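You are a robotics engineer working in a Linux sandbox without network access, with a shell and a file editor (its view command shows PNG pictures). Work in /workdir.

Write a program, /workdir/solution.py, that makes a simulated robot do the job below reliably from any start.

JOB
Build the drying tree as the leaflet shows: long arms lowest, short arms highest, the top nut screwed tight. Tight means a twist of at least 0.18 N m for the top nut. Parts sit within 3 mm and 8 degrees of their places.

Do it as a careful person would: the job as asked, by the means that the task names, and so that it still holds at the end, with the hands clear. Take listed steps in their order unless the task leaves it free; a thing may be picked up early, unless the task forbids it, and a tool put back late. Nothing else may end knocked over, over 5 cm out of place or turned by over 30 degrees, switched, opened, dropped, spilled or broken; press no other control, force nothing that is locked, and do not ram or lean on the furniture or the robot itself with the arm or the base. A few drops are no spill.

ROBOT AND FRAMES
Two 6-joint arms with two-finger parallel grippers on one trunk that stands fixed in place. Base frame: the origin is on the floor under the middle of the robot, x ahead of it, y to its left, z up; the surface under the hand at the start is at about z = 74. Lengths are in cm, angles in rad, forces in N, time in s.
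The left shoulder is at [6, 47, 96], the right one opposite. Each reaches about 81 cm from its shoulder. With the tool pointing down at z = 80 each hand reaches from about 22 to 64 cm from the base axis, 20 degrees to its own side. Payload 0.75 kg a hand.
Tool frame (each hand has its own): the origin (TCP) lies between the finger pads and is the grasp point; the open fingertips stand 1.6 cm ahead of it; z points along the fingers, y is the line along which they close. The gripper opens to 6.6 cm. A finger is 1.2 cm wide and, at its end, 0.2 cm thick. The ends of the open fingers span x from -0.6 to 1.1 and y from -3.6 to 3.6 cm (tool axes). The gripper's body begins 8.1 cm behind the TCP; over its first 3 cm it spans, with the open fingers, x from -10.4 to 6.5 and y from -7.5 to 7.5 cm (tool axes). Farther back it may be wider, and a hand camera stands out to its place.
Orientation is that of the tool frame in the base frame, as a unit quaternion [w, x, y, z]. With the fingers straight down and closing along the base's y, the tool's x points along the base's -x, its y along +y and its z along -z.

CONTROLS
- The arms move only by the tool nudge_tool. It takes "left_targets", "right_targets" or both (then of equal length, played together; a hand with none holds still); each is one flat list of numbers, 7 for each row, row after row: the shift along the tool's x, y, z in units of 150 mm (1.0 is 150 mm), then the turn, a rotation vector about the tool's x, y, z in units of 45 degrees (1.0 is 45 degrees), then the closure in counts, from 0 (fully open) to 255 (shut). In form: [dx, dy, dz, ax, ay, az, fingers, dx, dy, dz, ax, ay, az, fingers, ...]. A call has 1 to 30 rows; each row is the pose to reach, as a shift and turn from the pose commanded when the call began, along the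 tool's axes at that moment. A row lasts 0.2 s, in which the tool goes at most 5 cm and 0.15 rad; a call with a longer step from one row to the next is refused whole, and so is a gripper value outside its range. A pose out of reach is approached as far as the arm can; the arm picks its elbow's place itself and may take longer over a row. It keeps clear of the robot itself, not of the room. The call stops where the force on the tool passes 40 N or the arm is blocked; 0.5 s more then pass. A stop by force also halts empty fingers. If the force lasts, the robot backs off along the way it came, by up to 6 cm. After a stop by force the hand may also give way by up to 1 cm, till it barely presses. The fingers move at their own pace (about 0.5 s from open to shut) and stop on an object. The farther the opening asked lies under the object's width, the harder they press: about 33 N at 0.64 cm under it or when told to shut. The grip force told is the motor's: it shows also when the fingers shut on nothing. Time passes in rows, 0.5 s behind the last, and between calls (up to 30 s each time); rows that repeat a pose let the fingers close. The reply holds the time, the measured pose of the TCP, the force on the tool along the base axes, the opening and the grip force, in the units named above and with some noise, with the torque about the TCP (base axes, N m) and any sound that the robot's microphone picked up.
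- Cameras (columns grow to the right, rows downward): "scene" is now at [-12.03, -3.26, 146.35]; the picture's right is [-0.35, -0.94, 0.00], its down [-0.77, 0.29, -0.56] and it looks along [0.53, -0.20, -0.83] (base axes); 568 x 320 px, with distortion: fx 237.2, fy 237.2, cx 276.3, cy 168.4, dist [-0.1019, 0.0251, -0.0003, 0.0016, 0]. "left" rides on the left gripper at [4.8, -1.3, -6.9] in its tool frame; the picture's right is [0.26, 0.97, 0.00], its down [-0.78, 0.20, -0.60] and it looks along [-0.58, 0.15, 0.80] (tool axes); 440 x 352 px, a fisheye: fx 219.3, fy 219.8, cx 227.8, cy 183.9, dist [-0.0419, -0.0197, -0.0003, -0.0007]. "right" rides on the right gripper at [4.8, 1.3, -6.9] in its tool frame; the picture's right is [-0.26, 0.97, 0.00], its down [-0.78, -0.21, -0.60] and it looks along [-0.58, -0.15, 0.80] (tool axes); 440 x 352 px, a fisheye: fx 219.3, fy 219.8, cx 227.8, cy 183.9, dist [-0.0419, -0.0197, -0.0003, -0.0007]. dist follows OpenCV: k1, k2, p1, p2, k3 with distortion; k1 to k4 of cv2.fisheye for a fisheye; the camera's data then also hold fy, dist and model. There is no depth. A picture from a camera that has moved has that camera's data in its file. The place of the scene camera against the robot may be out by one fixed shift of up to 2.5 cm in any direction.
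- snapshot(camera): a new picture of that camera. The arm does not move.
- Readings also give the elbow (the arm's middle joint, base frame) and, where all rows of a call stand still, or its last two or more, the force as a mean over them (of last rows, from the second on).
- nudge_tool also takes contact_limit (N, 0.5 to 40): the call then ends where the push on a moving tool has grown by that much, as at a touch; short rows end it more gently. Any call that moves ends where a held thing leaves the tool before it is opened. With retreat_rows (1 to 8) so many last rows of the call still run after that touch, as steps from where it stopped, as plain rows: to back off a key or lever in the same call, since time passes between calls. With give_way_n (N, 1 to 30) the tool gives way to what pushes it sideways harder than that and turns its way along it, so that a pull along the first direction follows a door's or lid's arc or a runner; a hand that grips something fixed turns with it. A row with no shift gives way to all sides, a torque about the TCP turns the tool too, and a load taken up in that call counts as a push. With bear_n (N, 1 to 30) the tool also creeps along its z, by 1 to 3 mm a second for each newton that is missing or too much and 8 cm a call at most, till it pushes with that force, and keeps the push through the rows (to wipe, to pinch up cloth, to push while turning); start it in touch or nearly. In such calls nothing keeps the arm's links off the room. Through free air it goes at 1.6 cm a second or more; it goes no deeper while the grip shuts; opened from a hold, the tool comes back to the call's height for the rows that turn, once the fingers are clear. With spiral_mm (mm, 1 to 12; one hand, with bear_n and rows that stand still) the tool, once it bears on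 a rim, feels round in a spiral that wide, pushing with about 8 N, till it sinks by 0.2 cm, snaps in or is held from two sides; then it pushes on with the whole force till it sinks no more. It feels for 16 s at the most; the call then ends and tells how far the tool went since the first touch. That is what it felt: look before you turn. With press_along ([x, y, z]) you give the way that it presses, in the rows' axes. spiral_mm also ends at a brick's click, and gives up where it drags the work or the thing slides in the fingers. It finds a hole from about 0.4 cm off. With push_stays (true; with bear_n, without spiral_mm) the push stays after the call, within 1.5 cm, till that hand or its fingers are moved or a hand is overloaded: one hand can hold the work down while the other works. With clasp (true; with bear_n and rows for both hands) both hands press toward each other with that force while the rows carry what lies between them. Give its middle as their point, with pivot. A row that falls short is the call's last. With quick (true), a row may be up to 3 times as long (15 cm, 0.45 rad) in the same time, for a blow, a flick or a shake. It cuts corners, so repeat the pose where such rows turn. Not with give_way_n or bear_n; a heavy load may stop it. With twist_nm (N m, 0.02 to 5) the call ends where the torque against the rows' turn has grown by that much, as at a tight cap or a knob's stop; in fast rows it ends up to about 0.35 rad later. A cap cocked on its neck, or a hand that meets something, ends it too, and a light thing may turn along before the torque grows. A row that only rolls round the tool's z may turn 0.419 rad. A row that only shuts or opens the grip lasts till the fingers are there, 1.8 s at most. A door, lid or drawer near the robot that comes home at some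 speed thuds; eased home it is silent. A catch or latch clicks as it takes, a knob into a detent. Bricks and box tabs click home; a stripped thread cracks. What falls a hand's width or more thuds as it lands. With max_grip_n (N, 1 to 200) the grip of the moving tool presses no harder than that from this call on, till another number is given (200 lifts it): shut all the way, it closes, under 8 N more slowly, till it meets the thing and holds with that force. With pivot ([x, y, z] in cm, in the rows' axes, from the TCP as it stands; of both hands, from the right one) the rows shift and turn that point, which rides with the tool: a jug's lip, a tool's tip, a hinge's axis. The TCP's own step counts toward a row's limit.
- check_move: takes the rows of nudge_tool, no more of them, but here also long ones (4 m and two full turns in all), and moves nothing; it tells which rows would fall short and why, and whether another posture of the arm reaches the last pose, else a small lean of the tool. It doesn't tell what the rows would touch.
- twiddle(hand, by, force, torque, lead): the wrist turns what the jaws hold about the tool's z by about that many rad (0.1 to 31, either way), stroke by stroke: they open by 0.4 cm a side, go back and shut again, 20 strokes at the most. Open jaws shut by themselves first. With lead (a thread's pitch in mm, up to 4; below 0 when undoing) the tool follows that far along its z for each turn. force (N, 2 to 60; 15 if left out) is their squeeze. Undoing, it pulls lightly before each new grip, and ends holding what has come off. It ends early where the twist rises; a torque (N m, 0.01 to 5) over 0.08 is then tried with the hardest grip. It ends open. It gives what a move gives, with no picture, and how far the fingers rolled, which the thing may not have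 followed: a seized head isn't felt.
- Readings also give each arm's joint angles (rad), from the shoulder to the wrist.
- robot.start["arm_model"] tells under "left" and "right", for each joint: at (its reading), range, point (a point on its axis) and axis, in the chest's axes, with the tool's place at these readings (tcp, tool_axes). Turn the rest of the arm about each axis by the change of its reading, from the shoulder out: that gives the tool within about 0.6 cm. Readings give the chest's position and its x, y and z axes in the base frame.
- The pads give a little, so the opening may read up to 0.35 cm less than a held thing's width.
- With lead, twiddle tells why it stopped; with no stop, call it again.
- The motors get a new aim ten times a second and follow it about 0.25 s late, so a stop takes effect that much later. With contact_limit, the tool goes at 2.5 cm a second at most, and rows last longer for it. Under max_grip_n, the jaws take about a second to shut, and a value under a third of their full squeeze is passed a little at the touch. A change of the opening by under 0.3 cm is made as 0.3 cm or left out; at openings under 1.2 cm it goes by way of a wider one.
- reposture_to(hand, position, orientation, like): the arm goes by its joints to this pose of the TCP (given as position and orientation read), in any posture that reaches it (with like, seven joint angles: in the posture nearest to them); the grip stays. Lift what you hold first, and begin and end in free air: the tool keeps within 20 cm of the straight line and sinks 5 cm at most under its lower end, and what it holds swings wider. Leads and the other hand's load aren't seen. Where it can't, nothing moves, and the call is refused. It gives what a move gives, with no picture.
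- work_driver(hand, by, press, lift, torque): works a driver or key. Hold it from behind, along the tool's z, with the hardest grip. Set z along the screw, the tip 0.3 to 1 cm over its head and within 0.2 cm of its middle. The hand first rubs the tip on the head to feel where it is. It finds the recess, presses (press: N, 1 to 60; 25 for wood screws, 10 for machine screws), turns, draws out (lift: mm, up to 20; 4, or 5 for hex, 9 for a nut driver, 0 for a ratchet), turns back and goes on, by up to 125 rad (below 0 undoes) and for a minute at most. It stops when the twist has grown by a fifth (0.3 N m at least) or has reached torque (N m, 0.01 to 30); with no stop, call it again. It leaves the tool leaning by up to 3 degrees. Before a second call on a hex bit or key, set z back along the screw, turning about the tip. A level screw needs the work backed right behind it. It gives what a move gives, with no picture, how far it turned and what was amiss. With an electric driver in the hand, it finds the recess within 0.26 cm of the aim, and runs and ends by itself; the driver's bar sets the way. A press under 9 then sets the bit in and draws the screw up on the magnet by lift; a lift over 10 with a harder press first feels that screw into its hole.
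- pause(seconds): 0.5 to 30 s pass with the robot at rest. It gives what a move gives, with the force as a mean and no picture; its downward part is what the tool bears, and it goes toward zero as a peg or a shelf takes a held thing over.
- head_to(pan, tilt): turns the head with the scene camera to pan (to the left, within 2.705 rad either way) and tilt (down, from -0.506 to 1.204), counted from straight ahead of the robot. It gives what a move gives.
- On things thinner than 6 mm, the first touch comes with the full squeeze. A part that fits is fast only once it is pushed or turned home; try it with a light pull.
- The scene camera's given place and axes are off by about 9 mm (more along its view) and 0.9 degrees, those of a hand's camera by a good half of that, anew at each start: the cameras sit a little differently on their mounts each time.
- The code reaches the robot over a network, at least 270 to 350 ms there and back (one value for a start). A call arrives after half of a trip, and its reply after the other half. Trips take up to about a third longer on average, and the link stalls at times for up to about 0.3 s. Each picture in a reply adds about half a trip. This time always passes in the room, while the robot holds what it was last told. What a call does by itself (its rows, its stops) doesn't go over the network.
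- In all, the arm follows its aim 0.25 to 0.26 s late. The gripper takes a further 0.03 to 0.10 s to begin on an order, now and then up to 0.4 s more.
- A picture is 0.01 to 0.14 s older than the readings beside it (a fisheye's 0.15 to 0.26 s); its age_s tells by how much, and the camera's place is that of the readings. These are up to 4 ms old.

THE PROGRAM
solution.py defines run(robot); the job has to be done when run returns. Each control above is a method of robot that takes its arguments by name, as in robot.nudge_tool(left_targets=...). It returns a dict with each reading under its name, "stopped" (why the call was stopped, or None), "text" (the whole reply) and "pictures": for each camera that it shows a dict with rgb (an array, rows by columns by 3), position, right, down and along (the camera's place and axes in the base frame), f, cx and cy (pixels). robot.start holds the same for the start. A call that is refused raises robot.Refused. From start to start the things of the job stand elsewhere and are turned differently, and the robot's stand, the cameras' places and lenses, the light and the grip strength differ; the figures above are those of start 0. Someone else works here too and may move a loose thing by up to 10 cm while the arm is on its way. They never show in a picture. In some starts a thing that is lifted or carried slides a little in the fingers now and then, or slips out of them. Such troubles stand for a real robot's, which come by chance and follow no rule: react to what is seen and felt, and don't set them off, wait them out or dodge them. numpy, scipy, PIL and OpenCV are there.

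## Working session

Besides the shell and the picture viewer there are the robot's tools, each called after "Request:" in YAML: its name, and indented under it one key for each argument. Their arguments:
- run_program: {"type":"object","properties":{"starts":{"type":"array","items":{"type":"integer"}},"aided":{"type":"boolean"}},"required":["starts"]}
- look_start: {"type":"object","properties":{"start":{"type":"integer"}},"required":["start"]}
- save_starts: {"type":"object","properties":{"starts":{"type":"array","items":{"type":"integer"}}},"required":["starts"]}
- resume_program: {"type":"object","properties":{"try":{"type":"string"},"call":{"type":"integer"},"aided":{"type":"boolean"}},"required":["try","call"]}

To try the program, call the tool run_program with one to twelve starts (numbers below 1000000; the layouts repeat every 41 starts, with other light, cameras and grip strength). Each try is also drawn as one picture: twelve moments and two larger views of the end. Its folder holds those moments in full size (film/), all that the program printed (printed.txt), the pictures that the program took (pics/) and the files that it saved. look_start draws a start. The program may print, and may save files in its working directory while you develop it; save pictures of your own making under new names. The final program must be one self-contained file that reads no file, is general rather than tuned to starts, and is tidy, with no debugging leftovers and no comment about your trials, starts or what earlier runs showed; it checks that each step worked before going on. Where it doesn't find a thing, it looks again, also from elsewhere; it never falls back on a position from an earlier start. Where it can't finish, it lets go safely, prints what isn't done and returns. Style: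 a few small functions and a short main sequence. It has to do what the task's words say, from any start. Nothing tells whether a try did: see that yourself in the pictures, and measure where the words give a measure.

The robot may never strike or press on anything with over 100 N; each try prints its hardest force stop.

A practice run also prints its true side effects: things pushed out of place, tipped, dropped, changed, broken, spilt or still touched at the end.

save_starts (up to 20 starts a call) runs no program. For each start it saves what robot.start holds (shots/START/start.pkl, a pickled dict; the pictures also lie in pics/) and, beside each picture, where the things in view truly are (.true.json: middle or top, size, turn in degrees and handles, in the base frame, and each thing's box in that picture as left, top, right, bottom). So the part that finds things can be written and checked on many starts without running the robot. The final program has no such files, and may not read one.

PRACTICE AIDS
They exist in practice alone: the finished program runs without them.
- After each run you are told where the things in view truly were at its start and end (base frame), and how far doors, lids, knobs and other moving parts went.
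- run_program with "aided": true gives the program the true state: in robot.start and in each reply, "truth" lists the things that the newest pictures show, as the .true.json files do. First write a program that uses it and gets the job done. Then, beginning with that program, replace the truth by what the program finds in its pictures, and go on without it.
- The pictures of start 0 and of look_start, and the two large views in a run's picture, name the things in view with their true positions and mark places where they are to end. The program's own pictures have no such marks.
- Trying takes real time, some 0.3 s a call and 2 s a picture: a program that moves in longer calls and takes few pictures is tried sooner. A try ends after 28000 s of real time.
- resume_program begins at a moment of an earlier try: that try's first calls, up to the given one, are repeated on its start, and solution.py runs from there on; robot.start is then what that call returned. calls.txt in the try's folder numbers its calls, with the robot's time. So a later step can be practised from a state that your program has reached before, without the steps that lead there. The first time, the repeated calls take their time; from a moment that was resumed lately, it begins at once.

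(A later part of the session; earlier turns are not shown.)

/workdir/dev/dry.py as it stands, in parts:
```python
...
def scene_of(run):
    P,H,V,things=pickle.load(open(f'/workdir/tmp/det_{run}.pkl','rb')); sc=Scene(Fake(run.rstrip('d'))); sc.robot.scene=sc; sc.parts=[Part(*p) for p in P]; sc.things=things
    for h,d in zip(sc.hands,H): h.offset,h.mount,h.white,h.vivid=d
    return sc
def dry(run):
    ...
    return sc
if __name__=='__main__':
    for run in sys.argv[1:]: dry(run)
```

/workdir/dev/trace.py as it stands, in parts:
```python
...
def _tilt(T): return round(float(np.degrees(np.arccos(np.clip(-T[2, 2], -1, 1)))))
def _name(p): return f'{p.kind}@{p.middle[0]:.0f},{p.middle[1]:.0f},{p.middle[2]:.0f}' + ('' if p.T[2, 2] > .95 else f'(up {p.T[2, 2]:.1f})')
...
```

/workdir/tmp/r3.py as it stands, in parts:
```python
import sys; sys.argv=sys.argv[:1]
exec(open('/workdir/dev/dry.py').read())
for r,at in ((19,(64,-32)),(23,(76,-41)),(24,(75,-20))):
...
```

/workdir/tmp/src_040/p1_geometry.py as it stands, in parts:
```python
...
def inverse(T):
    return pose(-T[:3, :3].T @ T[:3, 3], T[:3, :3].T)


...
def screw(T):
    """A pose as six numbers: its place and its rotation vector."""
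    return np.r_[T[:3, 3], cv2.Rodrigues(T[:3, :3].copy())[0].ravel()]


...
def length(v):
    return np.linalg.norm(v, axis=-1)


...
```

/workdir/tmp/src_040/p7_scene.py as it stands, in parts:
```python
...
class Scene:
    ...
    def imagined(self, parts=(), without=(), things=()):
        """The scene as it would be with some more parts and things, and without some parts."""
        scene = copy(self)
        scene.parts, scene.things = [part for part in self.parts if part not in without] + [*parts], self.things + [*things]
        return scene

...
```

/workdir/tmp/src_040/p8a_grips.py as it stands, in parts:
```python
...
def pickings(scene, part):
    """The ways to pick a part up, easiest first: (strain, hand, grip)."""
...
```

```bash
cd /workdir && cat > tmp/x1.py <<'E'
import sys; sys.argv=['x']
exec(open('/workdir/dev/dry.py').read().replace("if __name__=='__main__':","if 0:"))
sc=scene_of('039_start121')
for p in sc.parts: print(_name(p), screw(p.T).round(2))
for p in sc.parts:
    if p.kind=='hub':
        w=pickings(sc,p); w2=pickings(sc.imagined(without=sc.loose),p)
        print(_name(p),len(w),len(w2),[length(p.middle-h.shoulder).round(1) for h in sc.hands])
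        for t,h,g in w2[:6]: print('   ',round(t,2),h.side,_tilt(p.T@inverse(g.hold)),g.fits)
print(len(sc.things), [np.round(t,1) for t in sc.things][:5] if isinstance(sc.things,list) else sc.things.shape)
E
python3 tmp/x1.py; head -30 tmp/dry/039_start121; cat src/p7_scene.py
```

```text
foot@48,-7,77 [47.55 -6.73 74.02  0.    0.   -0.05]
dish@64,27,75 [63.9  26.75 73.95 -0.    0.   -0.  ]
hub@63,6,75 [63.37  5.66 73.99 -0.    0.    0.1 ]
hub@56,-40,75 [ 55.86 -39.54  73.99   0.    -0.     1.31]
hub@62,-12,75 [ 61.55 -11.83  74.     0.     0.     0.35]
nut@67,-41,76 [ 67.37 -41.31  74.    -0.    -0.    -0.01]
top post@70,-28,79 [ 70.46 -27.96  74.    -0.    -0.     0.96]
post@54,-27,80 [ 54.12 -26.75  74.01  -0.     0.    -0.48]
post@68,-19,80 [ 68.18 -19.1   74.     0.    -0.     0.74]
medium arm@47,-57,75(up 0.0) [ 39.93 -57.67  74.63   1.57   0.12   0.12]
medium arm@40,33,77 [32.59 32.9  76.62 -0.01  0.01 -0.  ]
long arm@40,-29,77 [ 31.09 -29.54  76.51   0.03   0.01   0.05]
long arm@41,22,77 [32.59 22.11 76.6  -0.    0.01 -0.  ]
long arm@47,10,75(up -0.0) [38.06  9.51 74.73  1.57  0.04  0.04]
long arm@40,-25,77 [ 30.9  -25.96  76.52   0.     0.01   0.05]
medium arm@34,-12,75(up -0.0) [ 32.56 -18.7   74.73   1.29   1.08   1.09]
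short arm@38,40,77 [32.58 40.11 76.57  0.01  0.01 -0.  ]
medium arm@40,29,77 [32.58 29.28 76.62 -0.03  0.01 -0.  ]
short arm@37,-40,77 [ 31.65 -40.4   76.48  -0.     0.     0.05]
short arm@45,45,75(up -0.0) [50.72 44.32 74.63  0.07  2.2   2.2 ]
short arm@38,-44,77 [ 31.83 -44.    76.47   0.01   0.     0.05]
hub@63,6,75 0 0 [np.float64(73.8), np.float64(80.7)]
hub@56,-40,75 47 62 [np.float64(102.1), np.float64(54.6)]
    0.08 right 0 True
    0.08 right 0 True
    0.08 right 0 True
    0.08 right 0 True
    0.08 right 0 True
    0.08 right 0 True
hub@62,-12,75 5 12 [np.float64(83.6), np.float64(69.0)]
    0.7 right 34 True
    0.74 right 34 True
    0.76 right 34 True
    0.77 right 46 False
    0.77 right 22 True
    0.81 right 22 True
===== 039_start121
[0|0s|1c] 1 foot
[0|0s|6c]   site [31.12 -7.87 -0.18] from [47.55 -6.73 -0.05]
[1|5s|6c]   take medium arm@34,-12,75(up -0.0) right tilt 1 w1.2 - at [11.8  0.2  0.6]
[24|48s|11c]   put medium arm@57,-49,75(up 0.0)
[24|48s|12c]   take foot@48,-7,77 right tilt 11 w2.6 fit at [-0.  -0.   2.2]
[54|102s|14c]   dragged to [42.02 -7.1  -0.12] goal [42.07 -7.11 -0.09]
[54|102s|14c]   take foot@42,-7,77 right tilt 0 w2.6 fit at [0.  0.  2.2]
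[86|159s|16c]   dragged to [36.52 -7.52 -0.17] goal [36.57 -7.49 -0.15]
[86|159s|16c]   take foot@37,-8,77 right tilt 0 w2.6 fit at [-0.  -0.   2.2]
[116|210s|18c]   dragged to [31.07 -7.9  -0.19] goal [31.12 -7.87 -0.18]
[116|210s|18c] 2 dish
[118|217s|21c]   take dish@64,27,75 left tilt 22 w3.6 fit at [ 0.  -0.   1.3]
[146|279s|23c]   lined up left tilt 24 room 0.42
[153|321s|23c] 3 post
[156|332s|24c]   take post@54,-27,80 right tilt 0 w1.2 fit at [0.  0.  9.5]
[181|374s|25c]   lined up right tilt 0 room 0.76
[187|400s|25c] 4 hub
[187|400s|26c]   take hub@56,-40,75 right tilt 0 w5.9 fit at [ 0.  -0.   1.2]
[212|444s|27c]   lined up right tilt 0 room 0.79
[218|470s|27c] 5 long arm
[218|470s|27c]   take long arm@40,-25,77 right tilt 0 w1.2 fit at [0.5 0.  0.8]
[243|514s|29c]   lined up right tilt 0 room 0.74
[249|538s|29c] 6 long arm
[252|548s|29c]   take long arm@47,10,75(up -0.0) left tilt 11 w1.2 - at [11.5  0.2  0.6]
[272|589s|31c]   take long arm@51,-8,93(up 0.9) right tilt 20 w1.2 fit at [0.5 0.  0.8]
[291|628s|32c]   handover True
[300|645s|32c]   lined up right tilt 11 room 0.76
[306|670s|32c] 7 long arm
[306|670s|33c]   take long arm@40,-29,77 right tilt 2 w1.2 fit at [0.5 0.  0.8]


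# ------------------------------------------------------------------ keeping clear of things

PLATE_EDGE, PLATE_TOP = 19.0, 83.5  # the plate that carries the arms
SIDE = 90.0  # the hands stay within this to the left and right, clear of the wall and the next table
NOTHING = np.zeros((0, 4))
BLANKET = (TABLE + 13, np.zeros(SPOTS.shape[:2]))  # covers parts whose place is not known
HIGH = TABLE + 18  # the tool passes over every loose part at this height
BASES = np.array(beads([6], (-47, 47), (86, 93), 10.5))


class Scene:
    """The hands and all that is known of the table: the parts, and other things as (top, distance map)."""

    def __init__(self, robot):
        self.robot = robot
        self.hands = [Hand(robot, "left"), Hand(robot, "right")]
        self.hands[0].fellow, self.hands[1].fellow = self.hands[::-1]
        self.parts, self.tree, self.tight = [], [], False
        self.planned = []  # the finished tree; while the foot is not at its site, also the way there
        self.tries = Counter()
        self.things = [(TABLE + 30, (66 - SPOTS[..., 0]).clip(0))]
        self.chance = np.random.default_rng(0)

    @property
    def loose(self):
        """The parts that lie about."""
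        return [part for part in self.parts if part not in self.tree + [hand.held for hand in self.hands]]

    @property
    def free(self):
        """The map of the spots that are neither in a thing nor next to a tall one."""
        return np.all([distance > 0.05 * (top - TABLE) for top, distance in self.things], axis=0)

    @property
    def holder(self):
        return next((hand for hand in self.hands if hand.held), None)

    def nearest_hand(self, part):
        return min(self.hands, key=lambda hand: length(hand.shoulder - part.middle))

    def imagined(self, parts=(), without=(), things=()):
        """The scene as it would be with some more parts and things, and without some parts."""
        scene = copy(self)
        scene.parts, scene.things = [part for part in self.parts if part not in without] + [*parts], self.things + [*things]
        return scene

    def look(self, hand):
        """A picture from a hand's camera; what the hand holds is masked out, but shows in the picture's `inside`."""
        view = View(self.robot.snapshot(camera=hand.side)["pictures"][hand.side], hand, hand.fellow.balls())
        if hand.held:
            view, inside = view.without([hand.held]), view.riding()
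            view.inside = inside
        return view


class Space:
    """Where one arm may go while the other stands still, or is as given; at first as the hand is now."""

    def __init__(self, scene, hand, ignore=(), other=None):
        self.scene, self.hand = scene, hand
        self.bulk = Bulk([part for part in scene.parts if part is not hand.held and part not in ignore])
        self.other = hand.fellow.balls() if other is None else other
        self.width, self.load = hand.width, carry(hand.hold, hand.held.shape.skin) if hand.held else NOTHING[:, :3]

    def fitted(self, width, load=NOTHING[:, :3]):
        """The same space for a hand with its jaws at some width and some points between them."""
        space = copy(self)
        space.width, space.load = min(width, OPEN), load
        return space

    def gaps(self, balls, table=True):
        points, cell = balls[:, :3], cell_of(balls)
        x, y, z = points.T
        gaps = [z - TABLE * table, SIDE - abs(y), np.maximum(x - PLATE_EDGE, z - PLATE_TOP), self.bulk.distance(points)]
        gaps += [np.hypot(distance[cell], (z - top).clip(0)) for top, distance in self.scene.things]
        if len(self.other):
            gaps.append((cdist(points, self.other[:, :3]) - self.other[:, 3]).min(1))
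        return np.minimum.reduce(gaps) - balls[:, 3]

    def clearance(self, q):
        """How near the arm, or its load, comes to anything; far below zero if the posture is out of reach."""
        if self.hand.room(q) < -0.03:
            return -9.0
        balls = self.hand.balls(q, self.width)
        load = layer(0.1, carry(tool_at(self.hand.side, q), self.load))
        outer, own = np.r_[balls[:-14], load], np.r_[balls[-9:], BASES]
        itself = (cdist(outer[:, :3], own[:, :3]) - own[:, 3] - outer[:, 3:]).min()
        return min(self.gaps(np.r_[balls[:-3], load]).min(), itself)

    def advance(self, start, end, margin):
        """How far the straight way from one posture to another keeps the margin, as a share of it."""
        far, safe, done = abs(end - start) @ [70, 70, 50, 28, 38, 20] + 1e-9, 0.0, 0.0
        while safe < far:
            spare = self.clearance(start + (end - start) * done / far) - margin
            if spare < 0:
                break
            safe, done = done, min(done + max(1.5 * spare, 0.8), far)
        return safe / far

    def route(self, goal, margin):
        """Postures that lead to the goal, a long way high up; the margin is given up only where there is no other way."""
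        long = length(gap(self.hand.tool, tool_at(self.hand.side, goal))[:2]) > 13
        first, last = (self.way_out(q, margin, long) for q in (self.hand.read.clip(JOINT_LOW, JOINT_HIGH) + self.hand.offset, goal))
        if self.clearance(first[-1]) < 0.1:
            first = self.least_bad_way_out(first[-1])
        for share in (1, 0.7, 0.4):
            its_margin = min(share * margin, *(self.clearance(end[-1]) - 0.05 for end in (first, last)))
            if its_margin > 0 and (middle := self.search(first[-1], last[-1], its_margin)):
                return first[1:] + self.shortened(middle, its_margin) + last[-2::-1]
        raise NoWay(f"no free way for the {self.hand.side} hand")

    def way_out(self, q, margin, climb):
        """From a posture that is low or near something, a straight move to one that is not."""
        tight, T = self.clearance(q), tool_at(self.hand.side, q)
        ways = (UP, unit(UP - T[:3, 2]), -T[:3, 2], *np.eye(3)[:2], *-np.eye(3)[:2])
        steps = [way * (HIGH - T[2, 3]) / way[2] for way in ways if climb and way[2] > 0.5 and T[2, 3] < HIGH - 2]
        for step in steps + [far * way for far in (2, 4, 7) for way in ways if tight < margin + 0.6 * climb]:
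            end = joints_for(self.hand.side, pose(step) @ T)
            if self.clearance(end) > margin * (1 + 0.3 * climb) and self.advance(q, end, min(tight, 1) - 0.15) == 1:
                return [q, end]
        return [q]

    def least_bad_way_out(self, q):
        """From a posture that seems to touch something, the straight move that frees it best."""
        T = tool_at(self.hand.side, q)
        ends = [self.hand.toward(pose(far * unit(UP - lean * T[:3, 2] + aside)) @ T)
                for far in (4, 8) for lean in (0, 3) for aside in (0, *np.eye(3)[:2], *-np.eye(3)[:2])]
        ends += [end + self.scene.chance.normal(0, (0.03, 0.06, 0.06, 0.1, 0.1, 0.2)) for end in ends * 4]
        return [q, max(map(self.hand.reachable, ends),
                       key=lambda end: sum(min(self.clearance(between), 0.5) for between in np.linspace(q, end, 9)))]

    def search(self, start, goal, margin):
        """A free way between two postures: straight, over things, or by two trees of random steps that grow together."""
        def grow(tree, aim):
            path = min(tree, key=lambda path: length(path[-1] - aim))
            share = self.advance(path[-1], aim, margin)
            if share == 1 or share * length(aim - path[-1]) > 0.08:
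                tree.append(path + [aim if share == 1 else path[-1] + 0.8 * share * (aim - path[-1])])
                return tree[-1][-1]

        for lift in np.outer((0, 0.1, 0.2, 0.35, 0.5), np.eye(6)[1]):
            path = [start, start - lift, goal - lift, goal]
            if all(self.advance(a, b, margin) == 1 for a, b in zip(path, path[1:])):
                return path
        chance, side, trees, new = self.scene.chance, self.hand.side, [[[start]], [[goal]]], goal
        for turn in range(500):
            tree = trees[turn % 2]
            if new is not None and grow(tree, new) is new:
                return trees[0][-1] + trees[1][-1][-2::-1]
            place = chance.uniform((20, -65, 90), (55, 10, 125)) * MIRROR[side].diagonal()[:3]
            aims = (joints_for(side, looking(place, chance.uniform(-3, 3), *chance.normal(0, 0.6, 2))),
                    tree[chance.integers(len(tree))][-1] + chance.normal(0, (0.3, 0.3, 0.3, 0.6, 0.5, 0.8)))
            new = grow(tree, aims[chance.integers(2)])

    def shortened(self, path, margin):
        for skip in range(len(path) - 1, 1, -1):
            for k in range(len(path) - skip):
                if self.advance(path[k], path[k + skip], margin) == 1:
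                    return self.shortened(path[:k + 1] + path[k + skip:], margin)
        return path[1:]


def travel(scene, hand, goal, margin=2.0):
    for posture in Space(scene, hand).route(goal, margin):
        hand.follow([posture])


def park(scene, hand):
    """Takes a hand out to its own side."""
    mirror = MIRROR[hand.side]
    for height in (100, 108):
        q = joints_for(hand.side, mirror @ looking((32, -60, height), -0.4) @ mirror)
        if abs(q - hand.q).max() < 0.1:
            return
        if Space(scene, hand).clearance(q) > 2:
            return travel(scene, hand, q)


# ------------------------------------------------------------------ choosing where to look from

GAZE = spin(1, 0.3)  # turns the tool so that the picture's free middle points along z


def insight(view, T, spots, bulk):
    """What a picture from the camera pose T tells of each spot: a 3 x 3 information matrix."""
    sight = spots - T[:3, 3]
    seen = pick_out(view.clear, view.project(spots, T)) * ~bulk.hides(spots, T[:3, 3], 0).any(1)
    way = unit(sight)
    return (seen * np.minimum(1, (22 / length(sight)) ** 2))[:, None, None] * (np.eye(3) - way[:, None] * way[..., None])


def facing(scene, hand, spots, distances, rises=(0.7, 1.5)):
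    """Random tool poses from which the camera looks at one of the spots."""
    chance = scene.chance
    for _ in range(6000):
        gaze = looking(spots[chance.integers(len(spots))], chance.uniform(-np.pi, np.pi), np.pi / 2 - chance.uniform(*rises))
        yield gaze @ pose((0, 0, -chance.uniform(*distances))) @ spin(2, chance.normal(0, 0.5)) @ GAZE @ pose(-hand.mount[:3, 3])


def viewpoints(scene, hand, spots, count, poses, known, margin, apart):
    """Those postures for some tool poses from which the camera adds most to what known pictures tell of the spots."""
    space, choices = Space(scene, hand), []
    blank = known[0] if hand.held and known else hand.blank
    for T in poses:
        q = joints_for(hand.side, T)
        eye = T @ hand.mount
        if hand.room(q) > 0.08 and eye[0, 3] > PLATE_EDGE and space.clearance(q) > margin:
            sight = insight(blank, eye, spots, space.bulk)
            way = unit(spots - eye[:3, 3])
            along = np.einsum("sk,bk->sb", way, space.other[:, :3] - eye[:3, 3]).clip(0, length(spots - eye[:3, 3])[:, None])
            blocked = (length(eye[:3, 3] + along[..., None] * way[:, None] - space.other[:, :3]) < space.other[:, 3] + 0.5).any(1)
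            choices.append((q, sight * ~blocked[:, None, None], eye[:3, 3]))
            if len(choices) >= 120 + 30 * count:
                break
    told, chosen = sum((insight(view, view.T, spots, space.bulk) for view in known), 0.15 * np.eye(3)), []
    while choices and len(chosen) < count:
        q, sight, eye = max(choices, key=lambda choice: np.log(np.linalg.det(told + choice[1])).mean())
        told, chosen = told + sight, chosen + [q]
        choices = [choice for choice in choices if length(choice[2] - eye) > apart]
    return chosen


def look_over(scene, hand, spots, count, poses=None, known=(), margin=3.0, apart=10.0):
    """Pictures of some spots from several sides."""
    poses = poses or facing(scene, hand, spots, (24, 32))
    postures, views = viewpoints(scene, hand, spots, count, poses, known, margin, apart), []
    while postures:
        with suppress(NoWay):
            travel(scene, hand, postures.pop(np.argmin([abs(q - hand.q).max() for q in postures])), 0.7 * margin)
            views.append(scene.look(hand))
    return views


def look_round(scene, spots, count, known=()):
    """Pictures of some spots on the table, from high up; each hand takes its own side and the middle."""
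    views = []
    for hand in scene.hands:
        hand.jaws(OPEN)
        park(scene, hand)
    for hand in scene.hands:
        own = spots[carry(MIRROR[hand.side], spots)[:, 1] < 20]
        if len(own) > 0.2 * len(spots):
            views += look_over(scene.imagined(things=[BLANKET]), hand, own, count, known=[*known, *views])
            park(scene, hand)
    return views


# ------------------------------------------------------------------ keeping track of the parts

WHOLE_TABLE = layer(TABLE + 1.5, np.mgrid[22:76:4, -74:75:4].reshape(2, -1).T)


def survey(scene):
    """Calibrates the hands and finds all parts and obstacles; what is unclear is looked at again."""
    hands, parts, views = scene.hands, scene.parts, look_round(scene, WHOLE_TABLE, 13)
    for hand in hands:
        own = [view for view in views if view.hand is hand]
        hand.white, hand.vivid = palette(own)
        hand.mount = true_mount(own)
    rough = rough_offsets(hands, views)
    for doubt in (0.5, 0.2):
        find_parts(views, parts, groups=("foot", "dish", "hub"))
        calibrate(hands, parts + [part for part in rough if part.kind in missing(parts)], views, doubt)
    for _ in range(3):
        parts[:] = [part for part in parts if "arm" not in part.kind]
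        spots = unexplained(views, parts)
        views += look_round(scene, np.r_[spots[spots[:, 0] < 68], WHOLE_TABLE[::3]], 6, views)
        calibrate(hands, parts, views, 0.2)
        scene.things = obstacles(views, parts)
        find_parts(views, parts, scene.free)
        if not missing(parts):
            break
    calibrate(hands, parts, views, 0.2)
    scene.things = obstacles(views, parts)


def find_tree(scene, views):
    """Corrects the pose of the tree, which may have been pushed."""
    tree, about = scene.tree, scene.tree[0].T[:3, 3]
    guesses = [nudged(np.eye(4), about, np.r_[found.T[:2, 3] - about[:2], 0, turn * UP])
               for found in round_parts(upright([tree[:2][-1].kind], views, scene.loose, scene.free), views, scene.loose)[:1]
               for turn in np.arange(-4, 4) * np.pi / 16]
    best = refit(tree, best_views(about, views, 5), tied(tree, about, leeway((1, 1, 0.2), (0.01, 0.01, 0.2))), scene.parts,
                 guesses=guesses, view_leeway=VIEW_LEEWAY)
    for part, found in zip(tree, best.parts if best.share > 0.4 else ()):
        part.T = found.T


def look_again(scene, place=None):
    """Looks round a place, then over the whole table: forgets the loose parts that have gone and finds the missing ones."""
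    near = [] if place is None else [(WHOLE_TABLE[length(WHOLE_TABLE[:, :2] - place[:2]) < 15], 5)]
    for spots, count in [*near, (WHOLE_TABLE, 13)]:
        views = look_round(scene, spots, count) if len(spots) else []
        shown = [part for part in scene.loose if views and cdist(spots, [part.middle]).min() < 10]
        if shown:
            calibrate(scene.hands, shown, views, 0.02, scene.tree)
        if scene.tree and len(best_views(scene.tree[0].middle, views, 3)) == 3:
            find_tree(scene, views)
        for part in shown:
            good, seen, _ = support(part, best_views(part.middle, views, 6), scene.parts)
            if good < 0.4 * seen - 10:
                scene.parts.remove(part)
        find_parts(views, scene.parts, scene.free, stances=(upright, toppled))
        if views and not missing(scene.parts):
            breakTraceback (most recent call last):
  File "/workdir/tmp/x1.py", line 10, in <module>
    print(len(sc.things), [np.round(t,1) for t in sc.things][:5] if isinstance(sc.things,list) else sc.things.shape)
                           ~~~~~~~~^^^^^
    return _wrapfunc(a, 'round', decimals=decimals, out=out)
    return _wrapit(obj, method, *args, **kwds)
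    conv = _array_converter(obj)
ValueError: setting an array element with a sequence. The requested array has an inhomogeneous shape after 1 dimensions. The detected shape was (2,) + inhomogeneous part.
```

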